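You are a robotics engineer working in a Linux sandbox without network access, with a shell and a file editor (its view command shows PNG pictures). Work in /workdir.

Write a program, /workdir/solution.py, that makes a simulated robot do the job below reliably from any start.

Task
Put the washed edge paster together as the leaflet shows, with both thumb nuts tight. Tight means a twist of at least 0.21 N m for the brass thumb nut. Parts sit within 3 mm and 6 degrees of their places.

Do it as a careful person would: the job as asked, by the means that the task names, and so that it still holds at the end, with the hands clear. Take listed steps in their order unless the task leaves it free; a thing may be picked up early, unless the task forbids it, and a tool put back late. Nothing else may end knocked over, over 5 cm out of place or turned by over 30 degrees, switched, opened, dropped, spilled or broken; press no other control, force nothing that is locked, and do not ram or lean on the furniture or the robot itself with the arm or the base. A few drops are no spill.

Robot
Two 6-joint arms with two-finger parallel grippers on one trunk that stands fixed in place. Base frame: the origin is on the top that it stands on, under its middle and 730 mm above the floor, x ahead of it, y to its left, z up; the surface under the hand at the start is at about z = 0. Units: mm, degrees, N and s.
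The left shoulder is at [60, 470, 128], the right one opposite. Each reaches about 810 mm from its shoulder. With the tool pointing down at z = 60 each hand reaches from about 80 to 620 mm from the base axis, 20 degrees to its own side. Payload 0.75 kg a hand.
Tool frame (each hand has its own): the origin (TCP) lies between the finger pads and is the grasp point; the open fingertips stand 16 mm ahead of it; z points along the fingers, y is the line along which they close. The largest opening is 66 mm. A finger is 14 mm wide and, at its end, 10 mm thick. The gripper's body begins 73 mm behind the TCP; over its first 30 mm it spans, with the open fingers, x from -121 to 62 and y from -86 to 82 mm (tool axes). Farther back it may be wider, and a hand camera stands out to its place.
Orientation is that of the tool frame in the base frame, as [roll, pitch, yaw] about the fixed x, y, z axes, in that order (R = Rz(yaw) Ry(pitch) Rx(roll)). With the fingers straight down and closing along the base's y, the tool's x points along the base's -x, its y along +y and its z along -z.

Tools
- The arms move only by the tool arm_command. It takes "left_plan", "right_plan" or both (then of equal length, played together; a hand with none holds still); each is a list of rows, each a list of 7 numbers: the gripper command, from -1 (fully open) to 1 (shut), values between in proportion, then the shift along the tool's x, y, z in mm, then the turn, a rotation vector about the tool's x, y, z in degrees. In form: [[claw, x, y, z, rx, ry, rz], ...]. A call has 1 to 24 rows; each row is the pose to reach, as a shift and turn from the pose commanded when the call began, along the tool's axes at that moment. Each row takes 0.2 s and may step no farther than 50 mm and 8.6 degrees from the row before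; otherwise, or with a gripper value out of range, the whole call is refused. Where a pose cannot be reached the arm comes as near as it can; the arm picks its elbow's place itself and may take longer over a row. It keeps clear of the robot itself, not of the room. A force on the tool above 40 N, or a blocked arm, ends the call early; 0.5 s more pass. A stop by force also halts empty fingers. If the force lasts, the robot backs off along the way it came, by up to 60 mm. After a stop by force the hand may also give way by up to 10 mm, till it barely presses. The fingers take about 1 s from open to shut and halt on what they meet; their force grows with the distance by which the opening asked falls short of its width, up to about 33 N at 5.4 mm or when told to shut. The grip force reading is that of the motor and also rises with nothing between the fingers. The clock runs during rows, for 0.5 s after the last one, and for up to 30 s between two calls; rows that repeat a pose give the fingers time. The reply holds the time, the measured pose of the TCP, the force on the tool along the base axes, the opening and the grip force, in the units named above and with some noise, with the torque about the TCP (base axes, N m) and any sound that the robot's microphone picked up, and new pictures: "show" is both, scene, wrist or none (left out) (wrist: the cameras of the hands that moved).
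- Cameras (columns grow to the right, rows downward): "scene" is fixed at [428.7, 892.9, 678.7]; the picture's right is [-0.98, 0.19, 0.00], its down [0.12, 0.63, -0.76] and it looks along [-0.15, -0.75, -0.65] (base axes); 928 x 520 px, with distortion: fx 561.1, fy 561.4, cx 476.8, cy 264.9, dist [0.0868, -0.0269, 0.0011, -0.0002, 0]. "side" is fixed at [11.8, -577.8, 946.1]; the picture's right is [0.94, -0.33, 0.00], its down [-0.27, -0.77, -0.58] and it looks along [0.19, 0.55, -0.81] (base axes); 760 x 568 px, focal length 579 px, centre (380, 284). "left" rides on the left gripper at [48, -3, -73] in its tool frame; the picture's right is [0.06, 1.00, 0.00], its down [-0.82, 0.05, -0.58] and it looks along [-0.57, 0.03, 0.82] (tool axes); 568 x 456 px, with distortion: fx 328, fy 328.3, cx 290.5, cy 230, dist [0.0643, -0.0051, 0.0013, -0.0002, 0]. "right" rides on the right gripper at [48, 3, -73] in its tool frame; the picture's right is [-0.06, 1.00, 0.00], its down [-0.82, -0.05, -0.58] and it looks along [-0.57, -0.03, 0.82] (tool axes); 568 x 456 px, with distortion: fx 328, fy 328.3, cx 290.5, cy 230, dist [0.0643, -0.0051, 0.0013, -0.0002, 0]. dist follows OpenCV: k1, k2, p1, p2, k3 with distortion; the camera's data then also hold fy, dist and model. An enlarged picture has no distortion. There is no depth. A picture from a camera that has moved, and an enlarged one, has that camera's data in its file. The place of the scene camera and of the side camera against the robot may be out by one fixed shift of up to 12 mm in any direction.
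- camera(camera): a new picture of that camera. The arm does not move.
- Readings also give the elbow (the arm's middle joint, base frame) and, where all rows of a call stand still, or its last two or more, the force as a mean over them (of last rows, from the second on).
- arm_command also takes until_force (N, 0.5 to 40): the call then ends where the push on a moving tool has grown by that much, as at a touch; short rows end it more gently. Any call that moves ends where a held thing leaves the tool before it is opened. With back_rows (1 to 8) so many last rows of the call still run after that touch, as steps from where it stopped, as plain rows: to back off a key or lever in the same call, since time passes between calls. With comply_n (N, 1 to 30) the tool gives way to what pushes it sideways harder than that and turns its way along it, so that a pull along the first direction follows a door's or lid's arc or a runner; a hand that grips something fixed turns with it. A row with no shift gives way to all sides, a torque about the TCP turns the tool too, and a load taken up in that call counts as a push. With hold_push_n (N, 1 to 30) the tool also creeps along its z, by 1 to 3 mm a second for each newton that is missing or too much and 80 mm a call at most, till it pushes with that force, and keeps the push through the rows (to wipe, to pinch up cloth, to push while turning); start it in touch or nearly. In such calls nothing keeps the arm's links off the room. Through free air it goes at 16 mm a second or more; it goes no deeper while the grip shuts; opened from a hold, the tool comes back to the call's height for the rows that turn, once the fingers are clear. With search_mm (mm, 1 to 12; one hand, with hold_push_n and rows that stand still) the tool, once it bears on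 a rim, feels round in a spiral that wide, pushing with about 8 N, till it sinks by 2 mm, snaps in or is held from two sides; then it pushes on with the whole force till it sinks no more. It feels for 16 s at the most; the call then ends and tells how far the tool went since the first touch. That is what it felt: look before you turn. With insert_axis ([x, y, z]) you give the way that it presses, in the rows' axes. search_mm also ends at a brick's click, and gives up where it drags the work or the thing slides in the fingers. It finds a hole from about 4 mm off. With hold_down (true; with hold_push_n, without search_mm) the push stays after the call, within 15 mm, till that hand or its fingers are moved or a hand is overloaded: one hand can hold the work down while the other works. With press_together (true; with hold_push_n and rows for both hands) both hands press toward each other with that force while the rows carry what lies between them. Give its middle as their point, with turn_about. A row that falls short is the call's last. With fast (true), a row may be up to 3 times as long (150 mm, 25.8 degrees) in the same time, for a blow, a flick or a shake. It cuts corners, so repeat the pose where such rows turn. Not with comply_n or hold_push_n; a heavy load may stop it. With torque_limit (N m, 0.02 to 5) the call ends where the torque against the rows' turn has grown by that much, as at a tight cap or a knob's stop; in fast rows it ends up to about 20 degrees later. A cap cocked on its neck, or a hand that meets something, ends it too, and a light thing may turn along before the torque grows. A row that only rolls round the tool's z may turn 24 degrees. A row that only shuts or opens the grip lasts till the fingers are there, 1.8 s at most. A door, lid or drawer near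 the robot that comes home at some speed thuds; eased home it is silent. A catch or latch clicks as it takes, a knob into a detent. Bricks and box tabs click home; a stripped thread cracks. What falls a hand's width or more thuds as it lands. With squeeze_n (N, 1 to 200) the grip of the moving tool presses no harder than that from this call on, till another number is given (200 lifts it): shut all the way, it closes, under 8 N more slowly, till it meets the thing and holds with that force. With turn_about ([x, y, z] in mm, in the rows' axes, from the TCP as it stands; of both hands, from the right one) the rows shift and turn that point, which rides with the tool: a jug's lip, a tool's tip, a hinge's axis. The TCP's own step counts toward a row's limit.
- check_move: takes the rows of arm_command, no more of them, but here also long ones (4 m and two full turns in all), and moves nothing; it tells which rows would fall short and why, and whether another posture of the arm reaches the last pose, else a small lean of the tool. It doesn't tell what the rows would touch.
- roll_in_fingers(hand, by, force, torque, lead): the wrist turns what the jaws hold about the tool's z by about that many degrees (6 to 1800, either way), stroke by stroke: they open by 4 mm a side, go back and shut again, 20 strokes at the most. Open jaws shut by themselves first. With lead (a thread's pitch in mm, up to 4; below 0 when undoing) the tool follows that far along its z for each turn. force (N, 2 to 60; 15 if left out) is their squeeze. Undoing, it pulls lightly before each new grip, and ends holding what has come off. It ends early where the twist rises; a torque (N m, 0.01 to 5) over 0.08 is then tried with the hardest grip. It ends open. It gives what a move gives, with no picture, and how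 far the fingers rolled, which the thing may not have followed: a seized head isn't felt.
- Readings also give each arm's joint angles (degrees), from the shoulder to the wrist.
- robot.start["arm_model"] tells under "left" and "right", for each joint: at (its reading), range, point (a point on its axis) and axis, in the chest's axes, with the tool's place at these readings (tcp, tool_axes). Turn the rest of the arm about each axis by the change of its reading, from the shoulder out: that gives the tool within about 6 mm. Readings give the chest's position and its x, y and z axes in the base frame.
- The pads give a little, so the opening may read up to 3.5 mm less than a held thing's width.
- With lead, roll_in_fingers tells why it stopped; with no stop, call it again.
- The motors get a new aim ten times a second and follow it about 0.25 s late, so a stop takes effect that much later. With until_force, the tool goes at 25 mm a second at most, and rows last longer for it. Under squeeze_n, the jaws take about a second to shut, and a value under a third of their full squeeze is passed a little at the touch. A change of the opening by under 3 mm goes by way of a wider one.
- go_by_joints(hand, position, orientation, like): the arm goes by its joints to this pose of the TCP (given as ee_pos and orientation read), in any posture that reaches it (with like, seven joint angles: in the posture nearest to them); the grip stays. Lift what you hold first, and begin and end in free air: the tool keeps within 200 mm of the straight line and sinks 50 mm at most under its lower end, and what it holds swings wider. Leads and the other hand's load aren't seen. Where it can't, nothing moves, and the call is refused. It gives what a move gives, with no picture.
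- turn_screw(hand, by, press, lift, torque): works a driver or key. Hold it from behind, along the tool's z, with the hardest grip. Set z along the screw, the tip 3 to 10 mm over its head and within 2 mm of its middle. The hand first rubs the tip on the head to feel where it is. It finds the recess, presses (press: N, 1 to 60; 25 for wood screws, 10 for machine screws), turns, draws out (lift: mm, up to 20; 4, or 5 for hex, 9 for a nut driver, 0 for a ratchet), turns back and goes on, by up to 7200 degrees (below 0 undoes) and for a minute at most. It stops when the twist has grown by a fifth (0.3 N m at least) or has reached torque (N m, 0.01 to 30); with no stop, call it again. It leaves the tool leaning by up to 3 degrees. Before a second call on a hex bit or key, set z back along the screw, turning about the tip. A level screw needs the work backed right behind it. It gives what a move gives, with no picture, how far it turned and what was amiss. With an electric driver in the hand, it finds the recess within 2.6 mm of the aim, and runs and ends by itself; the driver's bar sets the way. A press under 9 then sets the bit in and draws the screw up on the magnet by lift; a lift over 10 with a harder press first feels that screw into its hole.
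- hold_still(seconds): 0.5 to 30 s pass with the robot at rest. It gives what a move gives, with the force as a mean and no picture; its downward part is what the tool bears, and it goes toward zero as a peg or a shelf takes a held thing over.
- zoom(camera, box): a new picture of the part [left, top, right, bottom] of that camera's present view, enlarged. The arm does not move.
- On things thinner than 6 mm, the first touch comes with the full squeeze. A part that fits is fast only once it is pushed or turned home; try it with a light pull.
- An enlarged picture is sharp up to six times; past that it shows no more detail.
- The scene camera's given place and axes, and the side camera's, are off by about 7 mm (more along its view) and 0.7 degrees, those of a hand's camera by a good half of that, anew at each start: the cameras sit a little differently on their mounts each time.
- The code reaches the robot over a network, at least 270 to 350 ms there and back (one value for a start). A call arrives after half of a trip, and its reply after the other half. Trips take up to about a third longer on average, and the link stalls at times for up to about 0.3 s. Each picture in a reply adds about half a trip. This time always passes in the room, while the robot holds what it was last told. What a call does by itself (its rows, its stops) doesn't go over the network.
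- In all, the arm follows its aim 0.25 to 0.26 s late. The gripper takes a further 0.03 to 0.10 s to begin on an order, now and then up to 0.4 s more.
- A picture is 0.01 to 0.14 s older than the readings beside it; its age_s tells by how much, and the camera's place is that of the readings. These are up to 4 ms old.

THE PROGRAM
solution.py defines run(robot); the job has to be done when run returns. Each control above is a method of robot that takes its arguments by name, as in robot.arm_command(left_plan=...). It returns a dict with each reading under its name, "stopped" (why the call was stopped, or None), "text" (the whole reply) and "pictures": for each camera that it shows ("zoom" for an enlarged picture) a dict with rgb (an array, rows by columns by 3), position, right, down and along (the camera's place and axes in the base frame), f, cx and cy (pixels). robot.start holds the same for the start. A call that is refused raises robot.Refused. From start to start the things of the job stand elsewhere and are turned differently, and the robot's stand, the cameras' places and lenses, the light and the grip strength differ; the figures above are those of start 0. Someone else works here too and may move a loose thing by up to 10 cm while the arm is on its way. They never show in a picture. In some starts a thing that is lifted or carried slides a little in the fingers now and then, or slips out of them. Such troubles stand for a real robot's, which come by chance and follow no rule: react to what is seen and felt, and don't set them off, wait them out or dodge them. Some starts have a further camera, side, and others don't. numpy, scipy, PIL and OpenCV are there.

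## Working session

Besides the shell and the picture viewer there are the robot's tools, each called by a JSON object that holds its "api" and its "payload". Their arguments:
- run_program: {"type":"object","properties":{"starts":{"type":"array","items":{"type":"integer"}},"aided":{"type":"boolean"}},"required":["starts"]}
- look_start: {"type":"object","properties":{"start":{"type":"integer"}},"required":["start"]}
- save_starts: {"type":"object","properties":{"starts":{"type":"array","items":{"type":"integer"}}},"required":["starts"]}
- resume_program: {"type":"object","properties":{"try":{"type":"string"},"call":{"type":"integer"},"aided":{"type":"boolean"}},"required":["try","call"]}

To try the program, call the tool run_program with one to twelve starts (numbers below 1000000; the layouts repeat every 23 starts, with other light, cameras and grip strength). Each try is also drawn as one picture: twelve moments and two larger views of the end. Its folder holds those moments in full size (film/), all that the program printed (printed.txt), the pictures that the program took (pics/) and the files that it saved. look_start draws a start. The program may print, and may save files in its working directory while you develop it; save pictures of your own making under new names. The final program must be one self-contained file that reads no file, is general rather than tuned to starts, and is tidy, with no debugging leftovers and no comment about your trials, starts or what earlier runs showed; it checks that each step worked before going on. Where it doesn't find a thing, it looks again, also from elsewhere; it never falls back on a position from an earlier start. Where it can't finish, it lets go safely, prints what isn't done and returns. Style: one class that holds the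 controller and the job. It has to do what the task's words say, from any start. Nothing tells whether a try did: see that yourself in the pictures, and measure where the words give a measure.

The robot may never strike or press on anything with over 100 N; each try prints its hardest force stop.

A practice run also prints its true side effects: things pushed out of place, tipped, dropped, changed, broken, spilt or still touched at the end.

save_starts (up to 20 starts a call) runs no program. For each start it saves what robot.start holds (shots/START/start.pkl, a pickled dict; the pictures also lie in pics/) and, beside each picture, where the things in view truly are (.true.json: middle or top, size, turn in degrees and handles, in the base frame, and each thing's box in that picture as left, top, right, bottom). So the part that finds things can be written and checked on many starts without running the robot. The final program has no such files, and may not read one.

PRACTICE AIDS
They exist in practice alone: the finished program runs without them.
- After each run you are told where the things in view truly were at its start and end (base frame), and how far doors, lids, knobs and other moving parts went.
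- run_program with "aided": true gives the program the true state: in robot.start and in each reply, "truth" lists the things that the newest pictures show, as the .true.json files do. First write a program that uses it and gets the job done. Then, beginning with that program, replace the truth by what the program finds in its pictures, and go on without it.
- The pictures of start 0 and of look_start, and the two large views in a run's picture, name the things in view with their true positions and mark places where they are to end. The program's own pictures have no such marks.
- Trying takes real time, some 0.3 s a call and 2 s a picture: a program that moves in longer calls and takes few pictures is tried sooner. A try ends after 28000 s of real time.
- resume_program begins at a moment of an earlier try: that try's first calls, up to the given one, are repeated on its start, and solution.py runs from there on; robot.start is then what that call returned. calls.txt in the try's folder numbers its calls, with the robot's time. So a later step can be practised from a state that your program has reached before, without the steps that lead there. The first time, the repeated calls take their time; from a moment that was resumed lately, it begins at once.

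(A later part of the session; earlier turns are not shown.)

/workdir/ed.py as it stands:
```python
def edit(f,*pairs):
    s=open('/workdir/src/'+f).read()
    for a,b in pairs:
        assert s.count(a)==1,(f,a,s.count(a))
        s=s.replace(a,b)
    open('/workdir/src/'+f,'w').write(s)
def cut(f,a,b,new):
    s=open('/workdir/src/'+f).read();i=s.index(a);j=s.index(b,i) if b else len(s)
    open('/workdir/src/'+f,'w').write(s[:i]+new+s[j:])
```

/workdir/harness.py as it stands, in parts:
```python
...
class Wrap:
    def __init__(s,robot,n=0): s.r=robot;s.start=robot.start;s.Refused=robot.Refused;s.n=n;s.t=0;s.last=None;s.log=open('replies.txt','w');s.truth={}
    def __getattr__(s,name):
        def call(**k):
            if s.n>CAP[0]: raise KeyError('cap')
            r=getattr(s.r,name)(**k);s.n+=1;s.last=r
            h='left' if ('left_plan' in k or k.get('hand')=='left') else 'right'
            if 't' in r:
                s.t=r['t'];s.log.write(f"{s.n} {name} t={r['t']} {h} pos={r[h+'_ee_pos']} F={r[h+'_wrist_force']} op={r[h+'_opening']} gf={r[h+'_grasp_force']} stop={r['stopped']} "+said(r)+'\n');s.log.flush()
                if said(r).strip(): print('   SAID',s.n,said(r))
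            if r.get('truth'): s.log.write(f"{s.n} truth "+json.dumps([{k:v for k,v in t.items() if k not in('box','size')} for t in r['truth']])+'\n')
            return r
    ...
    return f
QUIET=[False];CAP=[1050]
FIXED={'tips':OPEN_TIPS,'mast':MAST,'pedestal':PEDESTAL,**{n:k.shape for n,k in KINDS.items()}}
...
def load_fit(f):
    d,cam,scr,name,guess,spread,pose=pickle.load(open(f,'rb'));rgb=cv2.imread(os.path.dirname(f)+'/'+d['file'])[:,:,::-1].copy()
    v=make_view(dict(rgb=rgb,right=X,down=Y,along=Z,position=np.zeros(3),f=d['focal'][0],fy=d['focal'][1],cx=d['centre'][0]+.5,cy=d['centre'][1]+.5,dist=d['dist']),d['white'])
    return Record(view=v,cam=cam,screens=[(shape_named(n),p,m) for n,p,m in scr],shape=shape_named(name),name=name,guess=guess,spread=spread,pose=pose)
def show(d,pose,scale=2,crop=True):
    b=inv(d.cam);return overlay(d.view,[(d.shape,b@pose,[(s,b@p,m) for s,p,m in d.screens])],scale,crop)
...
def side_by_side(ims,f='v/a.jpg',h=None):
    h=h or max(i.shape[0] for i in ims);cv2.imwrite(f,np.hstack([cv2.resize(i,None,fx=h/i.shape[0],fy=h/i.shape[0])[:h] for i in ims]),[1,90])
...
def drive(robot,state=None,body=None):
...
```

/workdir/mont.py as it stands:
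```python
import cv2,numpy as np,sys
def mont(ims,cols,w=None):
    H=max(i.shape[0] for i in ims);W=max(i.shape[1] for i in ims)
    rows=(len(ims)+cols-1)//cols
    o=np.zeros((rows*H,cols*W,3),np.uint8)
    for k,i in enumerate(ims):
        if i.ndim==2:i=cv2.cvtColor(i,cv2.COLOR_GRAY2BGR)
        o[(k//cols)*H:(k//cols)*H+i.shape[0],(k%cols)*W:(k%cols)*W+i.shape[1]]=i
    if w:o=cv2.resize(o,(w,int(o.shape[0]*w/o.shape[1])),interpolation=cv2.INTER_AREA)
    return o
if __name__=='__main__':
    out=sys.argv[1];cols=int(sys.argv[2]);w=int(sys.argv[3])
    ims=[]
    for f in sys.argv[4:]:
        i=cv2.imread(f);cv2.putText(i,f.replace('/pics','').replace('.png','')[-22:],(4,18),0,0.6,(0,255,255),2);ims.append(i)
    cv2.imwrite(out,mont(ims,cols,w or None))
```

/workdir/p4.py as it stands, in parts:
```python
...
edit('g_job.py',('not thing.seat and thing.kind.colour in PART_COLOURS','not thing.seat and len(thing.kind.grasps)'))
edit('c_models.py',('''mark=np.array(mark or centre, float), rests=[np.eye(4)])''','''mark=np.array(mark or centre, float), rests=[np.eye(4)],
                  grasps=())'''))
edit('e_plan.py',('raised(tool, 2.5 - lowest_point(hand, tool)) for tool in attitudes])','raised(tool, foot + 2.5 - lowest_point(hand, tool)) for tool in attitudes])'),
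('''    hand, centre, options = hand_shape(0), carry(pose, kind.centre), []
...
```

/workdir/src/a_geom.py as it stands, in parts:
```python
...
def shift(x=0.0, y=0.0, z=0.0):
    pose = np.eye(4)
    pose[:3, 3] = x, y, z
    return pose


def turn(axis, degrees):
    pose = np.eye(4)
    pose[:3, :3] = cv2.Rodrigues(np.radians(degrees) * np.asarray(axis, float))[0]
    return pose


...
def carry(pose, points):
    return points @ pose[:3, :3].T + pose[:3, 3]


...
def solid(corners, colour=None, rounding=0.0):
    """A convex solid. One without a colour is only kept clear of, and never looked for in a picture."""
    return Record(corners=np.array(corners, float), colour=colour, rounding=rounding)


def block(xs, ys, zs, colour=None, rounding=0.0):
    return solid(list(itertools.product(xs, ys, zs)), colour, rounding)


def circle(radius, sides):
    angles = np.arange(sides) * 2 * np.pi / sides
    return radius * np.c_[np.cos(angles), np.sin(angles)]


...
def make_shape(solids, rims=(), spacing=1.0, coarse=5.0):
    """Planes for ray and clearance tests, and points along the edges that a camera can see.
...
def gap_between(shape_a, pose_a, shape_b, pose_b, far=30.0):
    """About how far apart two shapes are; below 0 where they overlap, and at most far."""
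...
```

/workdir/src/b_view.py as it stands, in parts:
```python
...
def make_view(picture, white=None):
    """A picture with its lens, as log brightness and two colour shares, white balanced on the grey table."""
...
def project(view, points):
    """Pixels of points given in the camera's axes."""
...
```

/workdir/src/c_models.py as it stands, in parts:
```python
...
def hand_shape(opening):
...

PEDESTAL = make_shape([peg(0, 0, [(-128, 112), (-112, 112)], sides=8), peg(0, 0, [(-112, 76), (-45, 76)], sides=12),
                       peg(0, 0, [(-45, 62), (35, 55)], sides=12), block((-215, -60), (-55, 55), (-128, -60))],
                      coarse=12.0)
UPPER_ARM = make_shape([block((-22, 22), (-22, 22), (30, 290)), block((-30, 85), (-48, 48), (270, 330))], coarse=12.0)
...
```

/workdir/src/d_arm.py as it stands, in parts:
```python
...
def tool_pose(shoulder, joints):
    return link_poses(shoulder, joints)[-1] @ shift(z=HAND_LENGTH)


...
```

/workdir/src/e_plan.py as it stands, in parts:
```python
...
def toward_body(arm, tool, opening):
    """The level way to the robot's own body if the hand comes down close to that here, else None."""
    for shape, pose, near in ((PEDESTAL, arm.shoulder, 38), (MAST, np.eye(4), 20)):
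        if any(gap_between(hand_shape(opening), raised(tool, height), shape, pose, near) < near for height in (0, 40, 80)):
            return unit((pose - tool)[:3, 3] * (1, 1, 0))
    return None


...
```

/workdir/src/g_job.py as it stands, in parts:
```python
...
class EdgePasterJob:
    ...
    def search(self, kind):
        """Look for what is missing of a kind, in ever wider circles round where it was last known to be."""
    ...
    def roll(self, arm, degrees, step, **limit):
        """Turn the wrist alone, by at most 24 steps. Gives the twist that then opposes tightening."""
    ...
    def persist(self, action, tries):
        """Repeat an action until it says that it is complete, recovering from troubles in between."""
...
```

View /workdir/v/a.jpg

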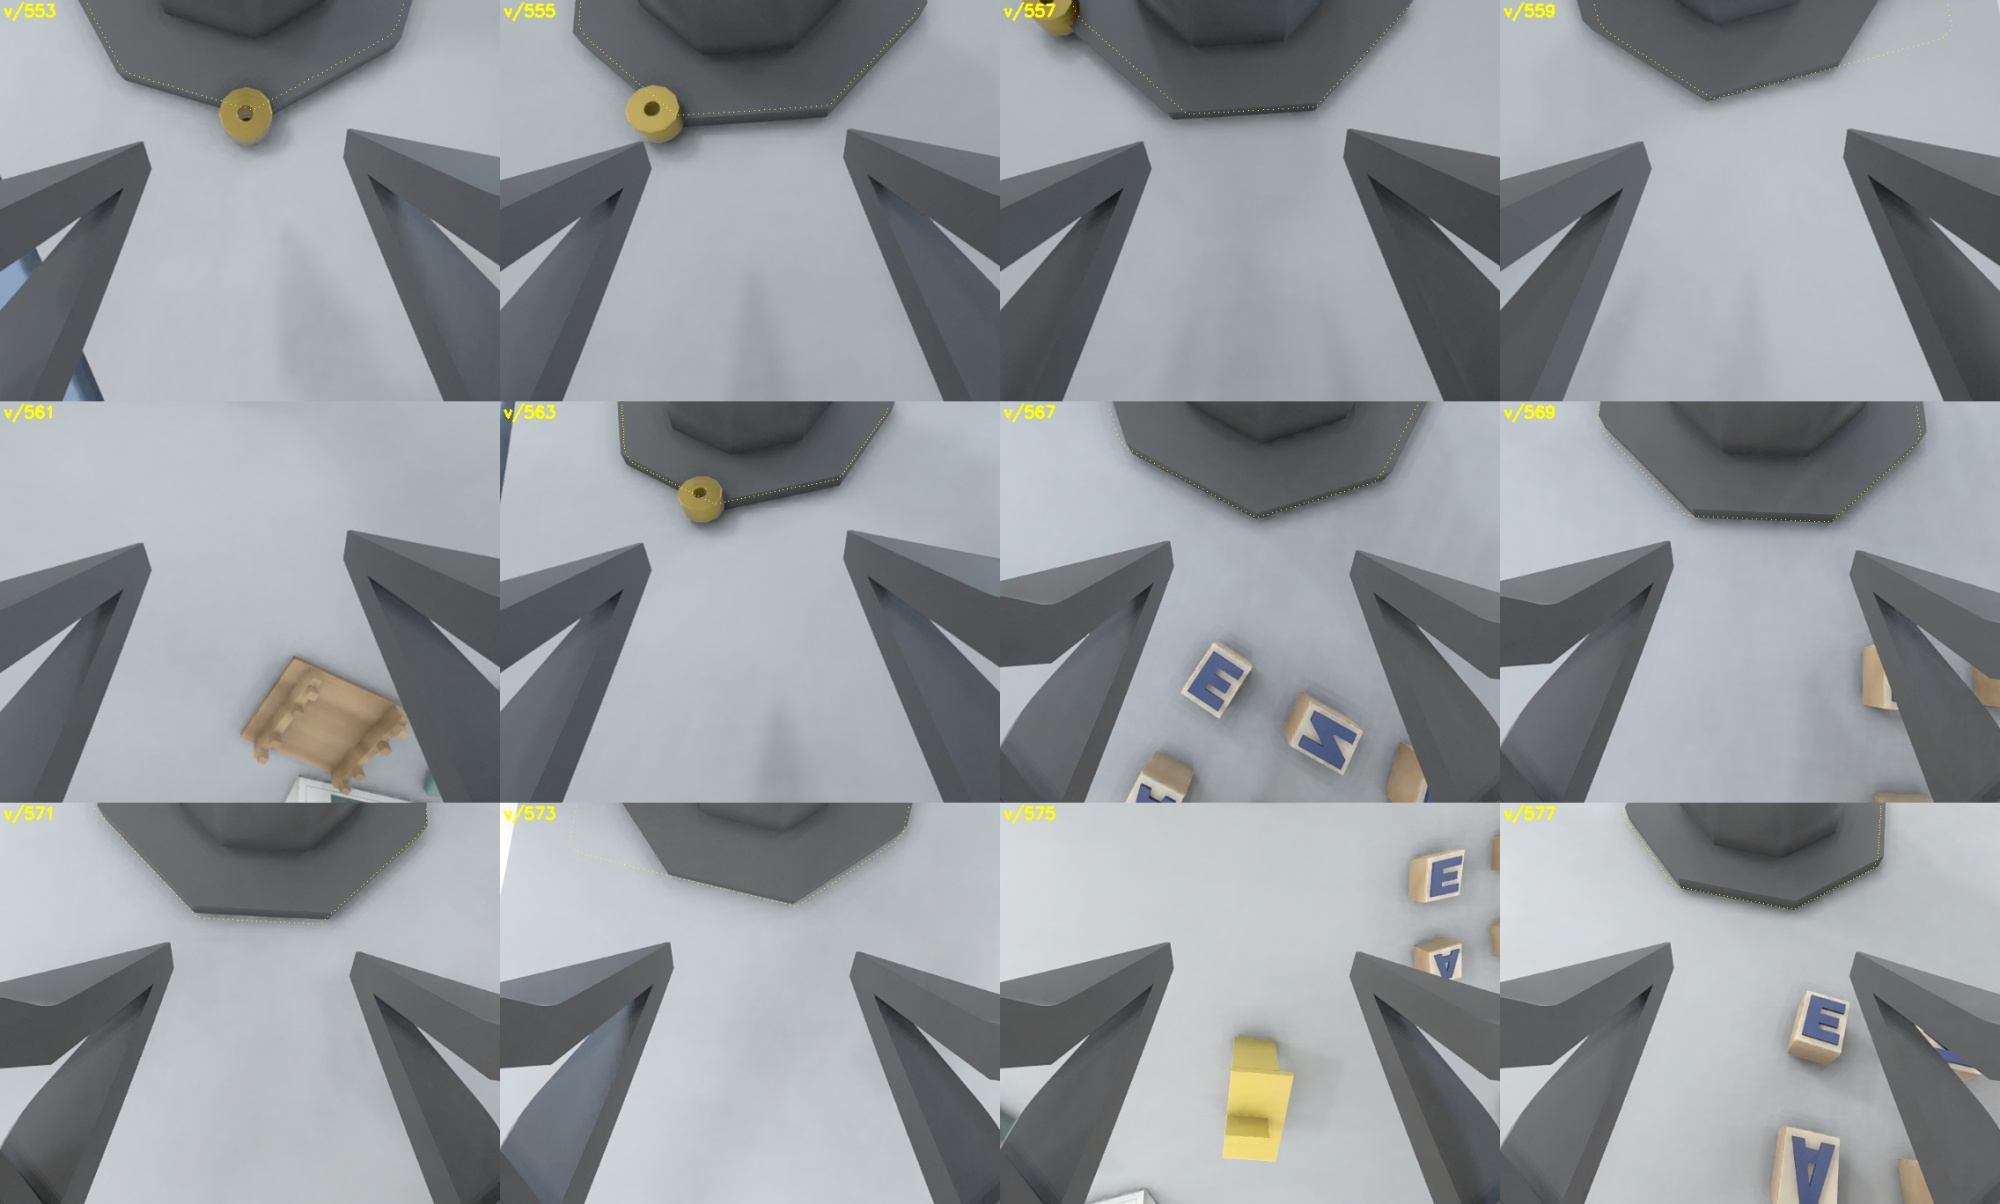

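```bash
cd /workdir && export OMP_NUM_THREADS=1 OPENBLAS_NUM_THREADS=1 && cat > t52.py <<'E'
exec(open('/workdir/harness.py').read())
D=pickle.load(open('runs/047_start129/pedpics.pkl','rb'));ims=[]
def octa(a,z): return np.c_[carry(turn(Z,22.5),np.c_[circle(a/np.cos(np.pi/8),8),np.zeros(8)])[:,:2],np.full(8,z-128.)]
for n,h,cam,tool,sh,rgb,d in D:
    if n not in (555,563,569,577): continue
    rgb=np.uint8(255*np.clip(rgb/255.*2,0,1)**0.6)
    v=make_view(dict(rgb=rgb,right=X,down=Y,along=Z,position=np.zeros(3),f=d['focal'][0],fy=d['focal'][1],cx=d['centre'][0]+.5,cy=d['centre'][1]+.5,dist=d['dist']),d['white'])
    im=cv2.resize(rgb[:,:,::-1],None,fx=2.2,fy=2.2,interpolation=2).copy()
    for a,z,c in eval(sys.argv[1]):
        P=octa(a,z);P=np.linspace(P,np.roll(P,1,0),14).reshape(-1,3)
        for p in project(v,carry(inv(cam)@shift(60,470*np.sign(sh[1,3]),128),P)):
            if abs(p).max()<2000: cv2.circle(im,tuple(int(q) for q in (p+.5)*2.2),1,c,-1)
    ims.append(im[:400,150:1120])
cv2.imwrite('v/a.jpg',np.vstack([np.hstack(ims[:2]),np.hstack(ims[2:])]))
E
python3 t52.py "[(100,0,(0,0,255)),(100,8,(0,255,0)),(64,8,(255,0,0)),(64,30,(0,255,255))]"
```

```text
(no output)
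```

View /workdir/v/a.jpg

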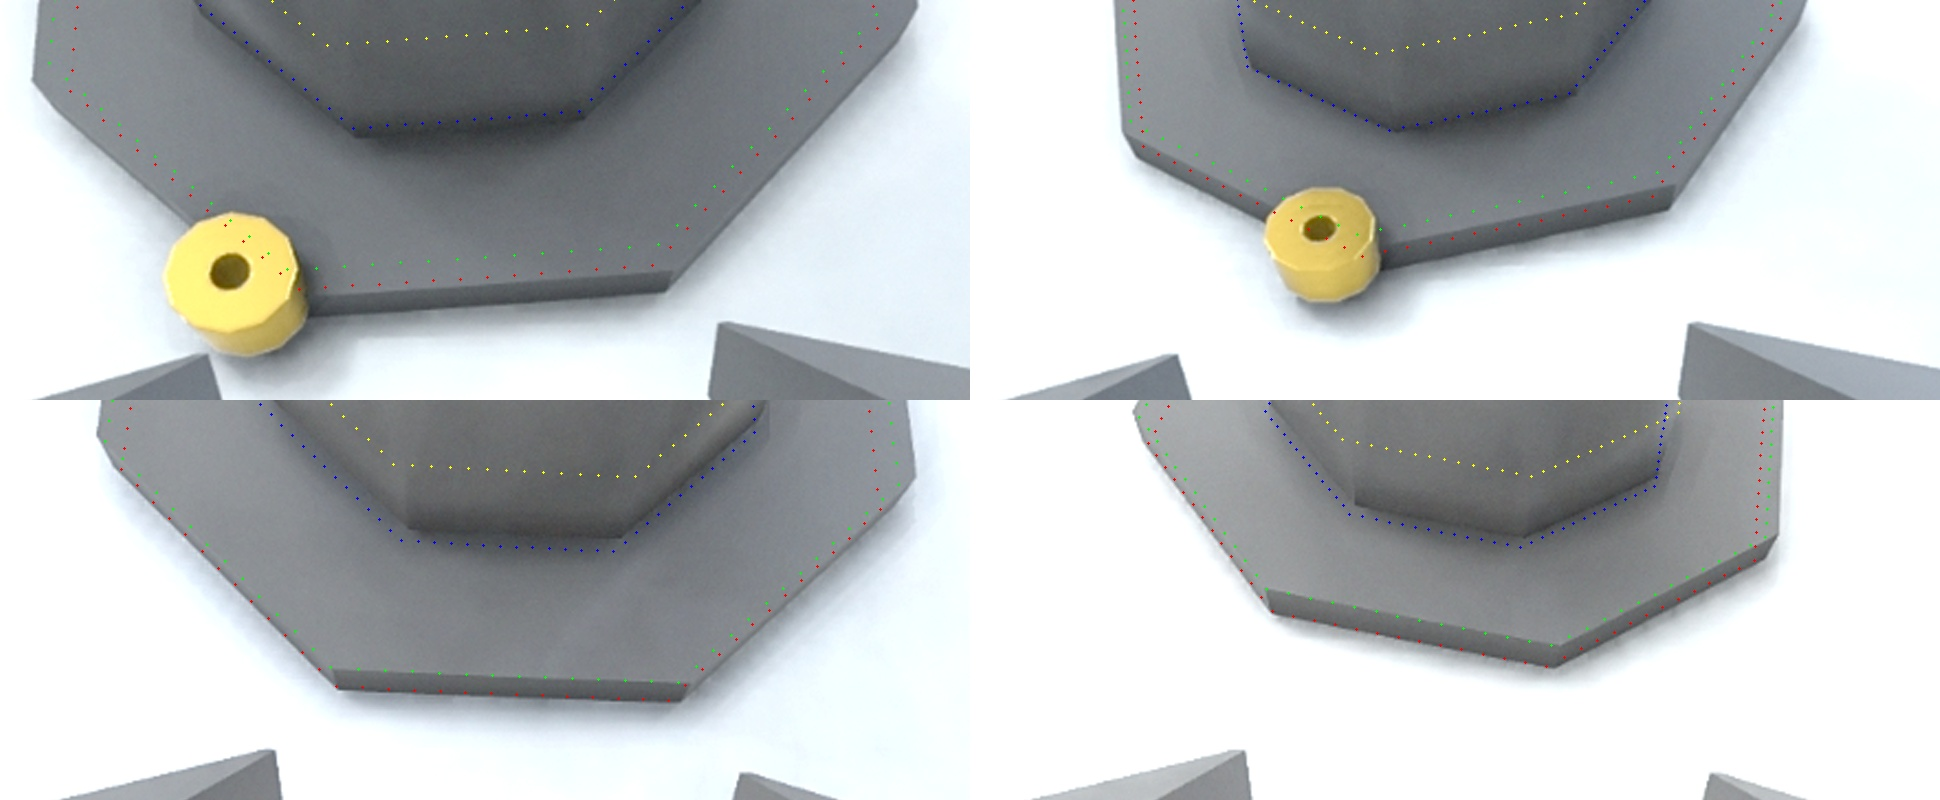

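```bash
cd /workdir && export OMP_NUM_THREADS=1 OPENBLAS_NUM_THREADS=1 && python3 - <<'E'
from ed import *
edit('c_models.py',('''PEDESTAL = make_shape([peg(0, 0, [(-128, 112), (-112, 112)], sides=8), peg(0, 0, [(-112, 76), (-45, 76)], sides=12),
                       peg(0, 0, [(-45, 62), (35, 55)], sides=12), block((-215, -60), (-55, 55), (-128, -60))],
                      coarse=12.0)''','''PEDESTAL = make_shape([solid([(x, y, z) for x, y in circle(108, 16)[1::2] for z in (-128, -119)]),
                       peg(0, 0, [(-119, 72), (-45, 72)], sides=12), peg(0, 0, [(-45, 62), (35, 55)], sides=12),
                       block((-215, -60), (-55, 55), (-128, -60))], coarse=12.0)'''))
s=open('harness.py').read()
s=s.replace("if s.n>CAP[0]: raise KeyError('cap')","s.checks+=name=='check_move'\n            if s.n-s.checks>CAP[0] or s.checks>1500: raise KeyError('cap')").replace("s.truth={}","s.truth={};s.checks=0").replace("CAP=[1050]","CAP=[1300]")
open('harness.py','w').write(s)
E
cat > t53.py <<'E'
exec(open('/workdir/harness.py').read())
import re
D=pickle.load(open('runs/046_start129/ped.pkl','rb'));rs=np.arange(175,85,-5.0);S=shift(60,-470,128);T={}
body=make_shape(hand_shape(0).solids[2:],coarse=6.0)
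for b,s,roll,op,z,text,J in D:
    m=re.search(r'\(row (\d+): ([^;]+); short by ([\d.]+) mm and ([\d.]+)',text)
    if m and 'body' in m[2] and int(m[1])>=7 and op==42:
        k=int(m[1])-7;t=tool_pose(S,J[k]);T.setdefault((b,roll),[]).append((round(gap_between(hand_shape(op),t,PEDESTAL,S,90)),round(gap_between(body,t,PEDESTAL,S,90))))
for k,v in T.items():print(k,v)
B,F=pickle.load(open('cm_sets.pkl','rb'))
g=[gap_between(hand_shape(op),t,PEDESTAL,shift(60,470*(1 if h=='left' else -1),128),150) for h,op,t,*_ in B if np.linalg.norm(t[:2,3]-(60,470*(1 if h=='left' else -1)))<240]
print(np.percentile(g,[0,5,25,50,75,95,100]))
E
python3 t53.py
```

```text
(0, 0) [(6, 6), (7, 18), (-2, 24), (-4, 39)]
(0, 90) [(13, 13), (20, 29), (13, 41), (17, 61), (15, 81)]
(-22.5, 0) [(11, 11), (7, 18), (-1, 25), (-4, 41)]
(-22.5, 90) [(23, 23), (21, 34), (13, 46), (19, 69), (16, 86)]
(-45, 0) [(11, 11), (12, 22), (-2, 27), (-4, 43)]
(-45, 90) [(20, 20), (30, 36), (18, 47), (23, 70), (22, 87)]
(45, 0) [(11, 11), (7, 18), (-2, 27), (-4, 43)]
(45, 90) [(25, 25), (30, 36), (18, 47), (23, 70), (22, 87)]
(80, 0) [(2, 2), (-2, 13), (-4, 22)]
(80, 90) [(14, 14), (17, 30), (10, 41), (12, 58), (13, 74)]
[-29.12  -2.7   11.    16.93  24.52  33.39  45.56]
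```

```bash
cd /workdir && python3 - <<'E'
from ed import *
edit('e_plan.py',('(PEDESTAL, arm.shoulder, 38)','(PEDESTAL, arm.shoulder, 44)'))
E
cat > solution.py <<'E'
exec(open('/workdir/harness.py').read())
def body(job):
    print('The end',job.persist(functools.partial(job.advance,*STEPS[6]),12))
def run(robot): drive(robot,state='/workdir/runs/045_start129/f/state550.pkl',body=body)
E
```

```text
(no output)
```

{"api": "resume_program", "payload": {"try": "045_start129", "call": 550, "aided": true}}

```text
start 129: the program ran to its end; ended at 1634 s after 1506 calls; force stops 0; side effects: none; picture: runs/048_start129/film.png
truly, at the start (base frame, mm): edge paster frame middle [400.0, -23.0, 59.0], turned 103.0 degrees; white paste trough middle [232.0, 171.0, 13.0], turned -117.0 degrees; brass bearing middle [446.0, 214.0, 12.0], turned 132.0 degrees; blue bearing middle [319.0, 424.0, 17.0], turned 5.0 degrees; keeper plate middle [241.0, -92.0, 6.0], turned -91.0 degrees; brass bearing middle [73.0, 185.0, 12.0], turned 58.0 degrees; blue bearing middle [127.0, 20.0, 17.0], turned -71.0 degrees; keeper plate middle [276.0, -316.0, 6.0], turned -12.0 degrees; steel paste roller middle [399.0, -267.0, 34.0], turned -101.0 degrees; grey rubber roller middle [247.0, -291.0, 15.0], turned 71.0 degrees; red paste wiper middle [122.0, -47.0, 38.0], turned 164.0 degrees; yellow feed table middle [408.0, 347.0, 39.0], turned -24.0 degrees; brass thumb nut middle [236.0, -147.0, 9.0], turned -133.0 degrees; brass thumb nut middle [222.0, -465.0, 9.0], turned 140.0 degrees; roller cradle middle [435.0, -264.0, 18.0], turned -101.0 degrees; leaflet middle [624.0, -50.0, 133.0], turned -90.0 degrees
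truly, at the end (base frame, mm): edge paster frame middle [400.0, -23.0, 59.0], turned 103.0 degrees; white paste trough middle [392.0, -26.0, 27.0], turned 103.0 degrees; brass bearing middle [374.0, 50.0, 46.0], turned 103.0 degrees; blue bearing middle [374.0, 51.0, 75.0], turned 103.0 degrees; keeper plate middle [375.0, 50.0, 99.0], turned -77.0 degrees; brass bearing middle [410.0, -102.0, 46.0], turned 103.0 degrees; blue bearing middle [410.0, -101.0, 75.0], turned -77.0 degrees; keeper plate middle [410.0, -100.0, 99.0], turned -77.0 degrees; steel paste roller middle [390.0, -15.0, 52.0], turned 103.0 degrees; grey rubber roller middle [392.0, -24.0, 86.0], turned 103.0 degrees; red paste wiper middle [122.0, -47.0, 38.0], turned 164.0 degrees; yellow feed table middle [408.0, 347.0, 39.0], turned -24.0 degrees; brass thumb nut middle [387.0, -106.0, 113.0], turned 21.0 degrees; brass thumb nut middle [160.0, -521.0, 9.0], turned 150.0 degrees; letter a block middle [323.0, 536.0, 14.0], turned -90.0 degrees; letter e block middle [255.0, 536.0, 14.0], turned -96.0 degrees
KeyError: 'cap' 
real 554 cpu 69 calls 2056
```

```bash
cd /workdir && sed 's/\[[0-9]*\]//g' runs/048_start129/log.txt | cut -c1-150 | head -50;  awk '{print $NF}' runs/048_start129/calls.txt | sort | uniq -c; echo; sed 's/\[[0-9]*\]//g' runs/045_start128/log.txt | grep -n -B28 -A22 "is not in its place" | cut -c1-150
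```

```text
== call 550 t=0 thumb nut
  thumb nut: 0.79@[ 166. -520.   -0.] 0.78@[ 163. -520.   17.] 0.70@[ 158. -517.    6.]
Traceback (most recent call last):
  File "<string>", line 80, in drive
  File "solution.py", line 3, in body
    print('The end',job.persist(functools.partial(job.advance,*STEPS),12))
                    ~~~~~~~~~~~^^^^^^^^^^^^^^^^^^^^^^^^^^^^^^^^^^^^^^^^^^^^^
  File "/workdir/src/g_job.py", line 871, in persist
    if action():
       ~~~~~~^^
  File "<string>", line 68, in _adv
  File "/workdir/src/g_job.py", line 855, in advance
    self.push_free(thing)
    ~~~~~~~~~~~~~~^^^^^^^
  File "/workdir/src/g_job.py", line 430, in push_free
    push = plan_push(self.arms, thing.kind, thing.pose, self.obstacles(thing), self.permits)
  File "/workdir/src/e_plan.py", line 300, in plan_push
    and all(permits(push.arm, tool, 0) for tool in tools)):
        ~~~^^^^^^^^^^^^^^^^^^^^^^^^^^^^^^^^^^^^^^^^^^^^^^
  File "/workdir/src/e_plan.py", line 300, in <genexpr>
    and all(permits(push.arm, tool, 0) for tool in tools)):
            ~~~~~~~^^^^^^^^^^^^^^^^^^^
  File "/workdir/src/g_job.py", line 71, in permits
    return "fall short" not in self.robot.check_move(**{arm.hand + "_plan": rows})["text"]
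                               ~~~~~~~~~~~~~~~~~~~~~^^^^^^^^^^^^^^^^^^^^^^^^^^^^^^
  File "<string>", line 10, in call
KeyError: 'cap'
    394 arm_command
     84 camera
   1574 check_move
      4 go_by_joints

87-  brass bearing: 0.84 of 157 [ 0.5  0.4 -0.2  0.  -0.3  1. ]
88-  at the part [ 0.5 -0.4 -0.1 -0.1  0.3  0.1]
89-  closed to 25.9 on 26
90-    z 21.8 miss [ 3.3  0.3  8.2 -0.  -1.1 -0. ]
91-  held brass bearing: 0.81 of 400 [-0.9  0.2  0.6  0.2  0.4 -0.2] 25.9
92-  vantage 
93-  held brass bearing: 0.79 of 400 [ 0.8 -0.1  2.7 -0.   0.4  0. ] 25.9
94-  frame: 0.72 of 400 [ 0.7 -0.6 -0.6 -0.  -0.   0. ]
95-  room 5.3
96-    z 105.5 miss [-1.1 -0.2  0.1 -0.2  0.2  0. ]
97-  held brass bearing: 0.77 of 400 [-0.2  0.   0.5 -0.1 -0.   0. ] 25.9
98-  frame: 0.82 of 400 [ 0.  -0.  -0.3 -0.1 -0.1  0. ]
99-  room 5.3
100-    z 97.8 miss [-1.4 -0.2 -1.7  0.3  0.1 -0.3]
101-    lining up [-1.4 -0.3  3.3] [ 0.3  0.1 -0.3]
102-    lining up [-0.6  0.7  0.3] [ 0.2 -0.   0.2]
103-    lining up [-0.5  1.7  2.9] [ 0.3 -0.   0.3]
104-    lining up [-0.2 -1.1  5.6] [-0.5 -0.3 -0.3]
105-    lining up [-0.2  0.4  4.4] [ 0.1 -0.1  0. ]
106-    dip 4.5 0.0 z 92.8 [ 0.1  1.7 -3.9  1.   0.2  0.1]
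107-    z 33.3 miss [0.5 0.9 0.  0.2 0.1 0.3]
108-== call 148 t=331.4 brass bearing
109-  frame: 0.76 of 400 [ 0.1 -0.  -0.3 -0.  -0.   0.1]
110-  seated brass bearing: 0.87 of 34 [-0.2  0.1 -0.3 -0.  -0.2 -0. ]
111-  frame: 0.75 of 400 [-0.3  0.1  0.1  0.   0.  -0. ]
112-  seated brass bearing: 0.38 of 376 [-6.9 -0.6 -8.   8.   3.8  8. ]
113-  frame: 0.76 of 400 [-0.2 -0.1 -0.2  0.  -0.  -0. ]
114-  seated brass bearing: 0.34 of 349 [-2.4  0.1  0.4  0.8  1.8 -1.1]
115:Trouble: the brass bearing is not in its place.
116-== call 155 t=346.1 brass bearing
117-  brass bearing: 0.22@[307. -95.  44.] 0.21@[308. -88.  21.] 0.21@[ 300. -103.   32.]
118-  brass bearing: 0.33@[316. 349.   0.] 0.31@[327. 333.  16.] 0.31@[327. 368.  13.]
119-  brass bearing: 0.35@[ 306. -119.   56.] 0.32@[313. -95.  66.] 0.27@[ 307. -119.   57.]
120-  brass bearing: 0.33@[316. 349.   0.] 0.30@[ 187. -334.   16.] 0.28@[327. 332.  13.]
121-  brass bearing: 0.34@[ 303. -111.   44.] 0.34@[ 308. -112.   43.] 0.26@[312. -87.  46.]
122-  brass bearing: 0.33@[316. 349.   0.] 0.31@[327. 368.  13.] 0.28@[327. 332.  13.]
123-  brass bearing: 0.35@[ 303. -111.   44.] 0.32@[ 308. -112.   42.] 0.30@[ 303. -100.   55.]
124-  brass bearing: 0.32@[327. 331.  17.] 0.26@[325. 346.  17.] 0.25@[327. 319.  13.]
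125-  brass bearing: 0.28@[ 315. -101.   49.] 0.27@[293. -95.  44.] 0.24@[304. -92.  31.]
126-  brass bearing: 0.25@[ 186. -335.   16.] 0.16@[ 197. -335.   16.] 0.14@[ 191. -345.   24.]
127-Trouble: the brass bearing was not found.
128-== call 268 t=645.7 brass bearing
129-  brass bearing: 0.38@[306. -95.  29.] 0.34@[305. -94.  29.] 0.29@[296. -78.  41.]
130-  brass bearing: 0.26@[  82. -130.   -0.] 0.25@[  85. -142.   13.] 0.24@[  69. -117.   16.]
131-  brass bearing: 0.30@[297. -79.  37.] 0.24@[299. -79.  37.] 0.22@[ 287. -100.   33.]
132-  brass bearing: 0.26@[  82. -130.   -0.] 0.25@[  85. -142.   13.] 0.24@[  69. -117.   16.]
133-  brass bearing: 0.41@[309. -98.  34.] 0.39@[309. -98.  34.] 0.31@[309. -98.  58.]
134-brass bearing: right hand, cost 4.9, to the frame
135-  brass bearing: 0.73 of 364 [-0.7  0.4 -0.6 -0.2  0.3 -0.5]
136-  at the part [-0.2 -0.8 -1.7  0.3  0.1 -0.1]
137-  closed to 25.7 on 26
```

```bash
cd /workdir && export OMP_NUM_THREADS=1 OPENBLAS_NUM_THREADS=1 && sed -n 109,114p runs/045_start128/log.txt; cat src/b_view.py | sed -n 1,263p
```

```text
[63][64]  frame: 0.76 of 400 [ 0.1 -0.  -0.3 -0.  -0.   0.1]
[65][66]  seated brass bearing: 0.87 of 34 [-0.2  0.1 -0.3 -0.  -0.2 -0. ]
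[67][68]  frame: 0.75 of 400 [-0.3  0.1  0.1  0.   0.  -0. ]
[69][70]  seated brass bearing: 0.38 of 376 [-6.9 -0.6 -8.   8.   3.8  8. ]
[71][72]  frame: 0.76 of 400 [-0.2 -0.1 -0.2  0.  -0.  -0. ]
[73][74]  seated brass bearing: 0.34 of 349 [-2.4  0.1  0.4  0.8  1.8 -1.1]


# ---------------------------------------------------------------- pictures

def camera_pose(picture):
    pose = np.eye(4)
    u, _, vt = np.linalg.svd(np.c_[picture["right"], picture["down"], picture["along"]])
    pose[:3, :3], pose[:3, 3] = u @ vt, picture["position"]
    return pose


def make_view(picture, white=None):
    """A picture with its lens, as log brightness and two colour shares, white balanced on the grey table."""
    rgb = np.asarray(picture["rgb"], np.float32) + 6.0
    if white is None:
        sample = rgb[::4, ::4].reshape(-1, 3)
        sample = sample[(sample.min(axis=1) > 65) & (sample.max(axis=1) < 1.35 * sample.min(axis=1))]
        white = np.median(sample / sample.mean(axis=1, keepdims=True), axis=0) if len(sample) > 50 else np.ones(3)
    rgb = cv2.GaussianBlur(rgb / np.float32(white), (0, 0), 0.7)
    red, green, blue = cv2.split(rgb)
    total = red + green + blue
    tone = cv2.merge([np.log(total / 3), 2.12 * (red - green) / total, 1.22 * (red + green - 2 * blue) / total])
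    return Record(rgb=picture["rgb"], tone=tone, white=white, pose=camera_pose(picture), size=rgb.shape[1::-1],
                  focal=np.array([picture["f"], picture.get("fy", picture["f"])]), masks={},
                  centre=np.array([picture["cx"], picture["cy"]]) - 0.5,
                  dist=np.array(picture.get("dist", np.zeros(5)), float))


def project(view, points):
    """Pixels of points given in the camera's axes."""
    depth = np.maximum(points[..., 2], 1.0)
    x, y = points[..., 0] / depth, points[..., 1] / depth
    k1, k2, p1, p2, fx, fy, cx, cy = np.r_[view.dist[:4], view.focal, view.centre].tolist()
    square = np.minimum(x * x + y * y, 2.0)
    gain = 1 + square * (k1 + k2 * square) + 2 * p1 * y + 2 * p2 * x
    return np.stack([(x * gain + p2 * square) * fx + cx, (y * gain + p1 * square) * fy + cy], axis=-1)


def in_picture(view, pixels, border=2):
    columns, rows = pixels[..., 0], pixels[..., 1]
    return (np.minimum(columns, rows) >= border) & (columns < view.size[0] - border) & (rows < view.size[1] - border)


HUES = {"green": (188, 22, 0.14), "blue": (246, 14, 0.28), "red": (33, 9, 0.28), "gold": (73, 8, 0.42),
        "wood": (57, 6, 0.28)}
GREYS = ("steel", "white", "black")


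def colour_mask(view, colour):
    """How well, from 0 to 1, each pixel has the colour. Paper is what outshines the table."""
    if colour not in view.masks:
        view.masks = dict(list(view.masks.items())[-1:])
        a, b = view.tone[..., 1], view.tone[..., 2]
        strength = np.hypot(a, b)
        if colour in HUES:
            hue, width, least = HUES[colour]
            off = np.abs(wrap(np.degrees(np.arctan2(b, a)) - hue))
            mask = np.clip(2.0 - off / width, 0, 1) * np.clip(2 * strength / least - 1, 0, 1)
        else:
            mask = np.clip(2.5 - strength / 0.1, 0, 1)
        if colour == "paper":
            light = view.tone[..., 0]
            mask *= np.clip((light - np.percentile(light[light > light.mean() - 0.2], 30)) / 0.2 - 0.6, 0, 1)
        view.masks[colour] = mask.astype(np.float32)
    return view.masks[colour]


def sample(image, pixels):
    pixels = pixels.astype(np.float32)
    return cv2.remap(image, pixels[..., 0], pixels[..., 1], cv2.INTER_LINEAR, borderMode=cv2.BORDER_REPLICATE)


def outline_mask(view, shape, pose):
    """The pixels that the shape covers when it has this pose in the camera's axes."""
    mask = np.zeros(view.size[::-1], np.uint8)
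    for part in shape.solids:
        corners = carry(pose, part.corners)
        ahead, behind = corners[corners[:, 2] > 10], corners[corners[:, 2] <= 10, None]
        if len(ahead):
            cuts = behind + (ahead - behind) * (10 - behind[..., 2:]) / (ahead[:, 2:] - behind[..., 2:])
            pixels = project(view, np.vstack([ahead, cuts.reshape(-1, 3)]))
            cv2.fillConvexPoly(mask, cv2.convexHull((pixels * 8).round().astype(np.int32)), 1, shift=3)
    return mask


def visible_edges(view, shape, pose, screens=(), most=500, whole=False):
    """The edge points of a shape that this view shows (whole: also beyond its border). Poses are in its axes.

    screens lists (shape, pose, margin) of other things that may stand in the way."""
    edge, eye = shape.edge, inv(pose)[:3, 3]
    sight = unit(edge.point - eye)
    face_a, face_b = -(edge.normal_a * sight).sum(axis=1), -(edge.normal_b * sight).sum(axis=1)
    contour = face_a * face_b < 0
    sharp = (edge.normal_a * edge.normal_b).sum(axis=1) < 0.8
    crease = (np.minimum(face_a, face_b) > 0.08) & (sharp | edge.rim) & (edge.colour != "black")
    side = np.cross(sight, edge.along)
    index = np.flatnonzero((contour | crease) & (np.linalg.norm(side, axis=1) > 0.25))
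    if not whole:
        index = index[in_picture(view, project(view, carry(pose, edge.point[index])), 3)]
    index = index[:3 * most]
    middle = unit(edge.normal_a[index] + edge.normal_b[index])
    side = unit(side[index])
    side *= np.where((side * middle).sum(axis=1) < 0, -1, 1)[:, None]
    clear = ~hidden_by(shape, eye, edge.point[index] + 0.2 * middle - 0.3 * sight[index])
    points = edge.point[index] + edge.rounding[index, None] * (
        np.where(contour[index, None], side, middle) - np.sqrt(2) * middle)
    seen = carry(pose, points)
    clear &= seen[:, 2] > 20
    for other, other_pose, margin in screens:
        back = inv(other_pose)
        clear[clear] = ~hidden_by(other, back[:3, 3], carry(back, seen[clear]), margin)
    keep = np.flatnonzero(clear)[:most]
    index, points, seen, side = index[keep], points[keep], seen[keep], side[keep]
    pixels = project(view, seen)
    tangent = unit(project(view, seen + 0.1 * edge.along[index] @ pose[:3, :3].T) - pixels)
    normal = np.c_[tangent[:, 1], -tangent[:, 0]]
    outward = project(view, seen + 0.1 * side @ pose[:3, :3].T) - pixels
    normal *= np.where((normal * outward).sum(axis=1) < 0, -1, 1)[:, None]
    outer = contour[index] & ~hidden_by(shape, eye, eye + 1.6 * (edge.point[index] + 1.5 * side - eye))
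    return Record(index=index, point=points, pixel=pixels, normal=normal, contour=contour[index], outer=outer,
                  colour=edge.colour[index])


def slopes_of(view):
    weighted = cv2.multiply(view.tone, (1.0, 1.3, 1.3, 0.0))
    return [cv2.Scharr(weighted, -1, *order, scale=1 / 32) for order in ((1, 0), (0, 1))]


def edge_strength(view, edges, reach):
    """For each edge point, how much the picture looks like that edge at -reach .. reach pixels across it.

    Gives the slope of the plain brightness, which peaks right on an edge, and how good an edge would be there."""
    normal = edges.normal[:, None, :]
    tangent = normal[..., ::-1] * (1, -1)
    line = edges.pixel[:, None, :] + np.arange(-reach, reach + 1)[None, :, None] * normal
    slope_x, slope_y = (sum(sample(s, line + k * tangent) for k in (-2, -1, 0, 1, 2)) / 5 for s in slopes_of(view))
    across = np.linalg.norm(slope_x * normal[..., :1] + slope_y * normal[..., 1:], axis=2)
    along = np.linalg.norm(slope_x * tangent[..., :1] + slope_y * tangent[..., 1:], axis=2)
    weight = np.clip(1.5 - 2.5 * along / (across + 1e-4), 0, 1) * in_picture(view, line)
    for colour in set(edges.colour):
        rows = edges.colour == colour
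        mask = colour_mask(view, colour)
        inner, beyond = (sample(mask, line[rows] + k * normal[rows]) for k in (-2.5, 2.5))
        if colour in HUES:
            weight[rows] *= np.where(edges.outer[rows, None], inner * (1 - 0.85 * beyond), inner * beyond)
        else:
            weight[rows] *= 0.15 + 0.85 * inner
    return across * np.exp(sample(view.tone, line)[..., 0]), weight * across ** 2 / (across ** 2 + 0.02 ** 2)


def find_peaks(slope, merit, count=6):
    """The strongest few edges on each search line: where they are (pixels) and how good (0 to 1)."""
    before, here, after = slope[:, :-2], slope[:, 1:-1], slope[:, 2:]
    good = np.where((here > before) & (here >= after), merit[:, 1:-1], 0)
    place = np.arange(here.shape[1]) - here.shape[1] // 2 + 0.5 * (after - before) / np.maximum(
        2 * here - before - after, 1e-6) * (good > 0)
    best = np.argsort(-good, axis=1)[:, :count]
    return np.take_along_axis(place, best, 1), np.take_along_axis(good, best, 1)


def edge_jacobian(view, edges, pose):
    """Pixels that each edge point moves across its edge for a step of the shape in its own axes."""
    seen = carry(pose, edges.point)
    scale = edges.normal * view.focal / seen[:, 2:]
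    pull = np.c_[scale, -(scale * seen[:, :2]).sum(axis=1) / seen[:, 2]] @ pose[:3, :3]
    return np.c_[pull, np.radians(np.cross(edges.point, pull))]


def settle(jacobian, place, good, starts, offset, widths, worth):
    """From each start, climb to the nearest step that lays the edges on peaks. Steps are in units of the prior."""
    steps = starts
    for width in widths:
        miss = place[None] - (steps @ jacobian.T).astype(np.float32)[..., None]
        like = good[None] * np.exp(-0.5 * (miss / width) ** 2)
        total = like.sum(axis=2) + 0.15
        share = like.sum(axis=2) / total * worth / width ** 2
        pull = (like * miss).sum(axis=2) / total * worth / width ** 2
        stiffness = np.einsum("sn,ni,nj->sij", share, jacobian, jacobian, optimize=True) + np.eye(len(offset))
        steps = steps + np.linalg.solve(stiffness, (pull @ jacobian - steps - offset)[..., None])[..., 0]
    score = worth * np.log(total / 0.15).sum(axis=1) - 0.5 * ((steps + offset) ** 2).sum(axis=1)
    return steps, score, stiffness, like.max(axis=2)


def best_starts(jacobian, place, good, offset, reach, rng, keep=10):
    """Search the whole prior, from coarse to fine, for the steps that lay most edges on peaks."""
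    table = np.zeros((len(place), 2 * reach + 1), np.float32)
    np.maximum.at(table, (np.arange(len(place))[:, None], np.clip(place.round().astype(int) + reach, 0, 2 * reach)),
                  good)
    rows, size = np.arange(len(place)) * table.shape[1], len(offset)
    moves, directions = np.linalg.eigh(jacobian.T @ jacobian / len(place))
    moves = np.sqrt(np.maximum(moves, 1e-9))
    steps = np.vstack([np.zeros(size), 1.2 * rng.normal(size=(2500, size)) - offset])
    width = max(moves.max() / 5, 1.0)
    while True:
        field = gaussian_filter1d(maximum_filter1d(table, int(width) * 2 + 1, axis=1), 0.6 * width, axis=1)
        columns = np.clip((steps @ jacobian.T).round().astype(int) + reach, 0, 2 * reach)
        score = field.ravel()[rows + columns].mean(axis=1) - 0.003 * ((steps + offset) ** 2).sum(axis=1)
        steps = steps[np.argsort(-score)[:60]]
        if width <= 1.0:
            break
        width = max(width / 1.7, 1.0)
        spread = np.minimum(1.3 * width / moves, 0.6)
        steps = np.vstack([steps, np.repeat(steps, 25, axis=0) + rng.normal(size=(1500, size)) * spread @ directions.T])
    chosen = [steps[0]]
    for step in steps[1:]:
        if len(chosen) < keep and min(np.linalg.norm((step - other) @ directions * moves) for other in chosen) > 1.0:
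            chosen.append(step)
    return np.array(chosen)


def fit_shape(views, shape, guess, spread, search=True, most=400):
    """Lay a shape's edges on the pictures.

    views lists (view, the camera's pose, screens) in the axes of guess. spread (6 x k) is the square root of
    the guess's covariance, as steps in the shape's own axes. Gives the pose, its covariance and the share of
    the edges that were found: of all, of the outline, and of the rims of holes."""
    rng = np.random.default_rng(1)
    offset, pose = np.zeros(spread.shape[1]), guess
    fit = Record(pose=guess, support=0.0, outer_support=0.0, rim_support=0.0, count=0, covariance=spread @ spread.T)
    for stage in ("wide", "near", "fine") if search else ("near", "fine"):
        seen = []
        for view, camera, screens in views:
            back = inv(camera)
            edges = visible_edges(view, shape, back @ pose, [(s, back @ p, m) for s, p, m in screens], most)
            if len(edges.index) >= 8:
                seen.append((view, edges, edge_jacobian(view, edges, back @ pose) @ spread))
        if not seen:
            return fit
        jacobian = np.vstack([item[2] for item in seen])
        doubt = np.percentile(np.linalg.norm(jacobian, axis=1), 90)
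        reach = int(np.clip({"wide": 3 * doubt + 4, "near": min(doubt + 4, 9), "fine": 4}[stage], 4, 110))
        peaks = [find_peaks(*edge_strength(view, edges, reach + 1), count=min(reach // 2 + 1, 12))
                 for view, edges, _ in seen]
        place, good = (np.vstack(column).astype(np.float32) for column in zip(*peaks))
        worth = min(1.0, 60.0 / len(place))
        if stage == "fine":
            starts, widths = np.zeros((1, len(offset))), (1.2, 1.0, 0.8, 0.8, 0.8, 0.8)
        else:
            narrow = 1.0 if stage == "wide" else min(1.0, 3.0 / doubt)
            starts = narrow * best_starts(jacobian * narrow, place, good, offset * narrow, reach, rng)
            widths = (2.0, 1.5, 1.2, 1.0, 1.0)
        steps, score, stiffness, found = settle(jacobian, place, good, starts, offset, widths, worth)
        best = np.argmax(score)
        offset, pose = offset + steps[best], pose @ from_step(spread @ steps[best])
    outer = np.concatenate([edges.outer for _, edges, _ in seen])
    found = np.minimum(found[best] / 0.4, 1.0)
    rim = np.concatenate([shape.edge.rim[edges.index] for _, edges, _ in seen])
    return Record(pose=pose, support=found.mean(), outer_support=found[outer].mean() if outer.any() else 0.0,
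                  rim_support=(found[rim].sum() + 6) / (rim.sum() + 10), count=len(found),
                  covariance=spread @ np.linalg.inv(stiffness[best]) @ spread.T)


def spread_of(millimetres, degrees, axes=np.eye(4)):
    """A spread (6 x 6) for shifts along and turns about the given axes, which are a pose in the shape's own."""
    spread = np.zeros((6, 6))
    spread[:3, :3] = spread[3:, 3:] = axes[:3, :3]
    spread[:3, 3:] = np.radians(np.cross(axes[:3, 3], axes[:3, :3].T).T)
    return spread * np.r_[np.broadcast_to(millimetres, 3), np.broadcast_to(degrees, 3)]


def root_of(covariance):
    sizes, directions = np.linalg.eigh(covariance)
    return directions * np.sqrt(np.maximum(sizes, 1e-9))
```

```bash
cd /workdir && export OMP_NUM_THREADS=1 OPENBLAS_NUM_THREADS=1 && cat > t54.py <<'E'
exec(open('/workdir/harness.py').read())
run=sys.argv[1];ims=[]
for n in sys.argv[2:]:
    d=load_fit(f'runs/{run}/f/fit{int(n):03d}.pkl');im=show(d,d.guess,3);ims.append(im)
side_by_side(ims,h=600)
E
python3 t54.py 045_start128 65 69 73
```

```text
(no output)
```

View /workdir/v/a.jpg

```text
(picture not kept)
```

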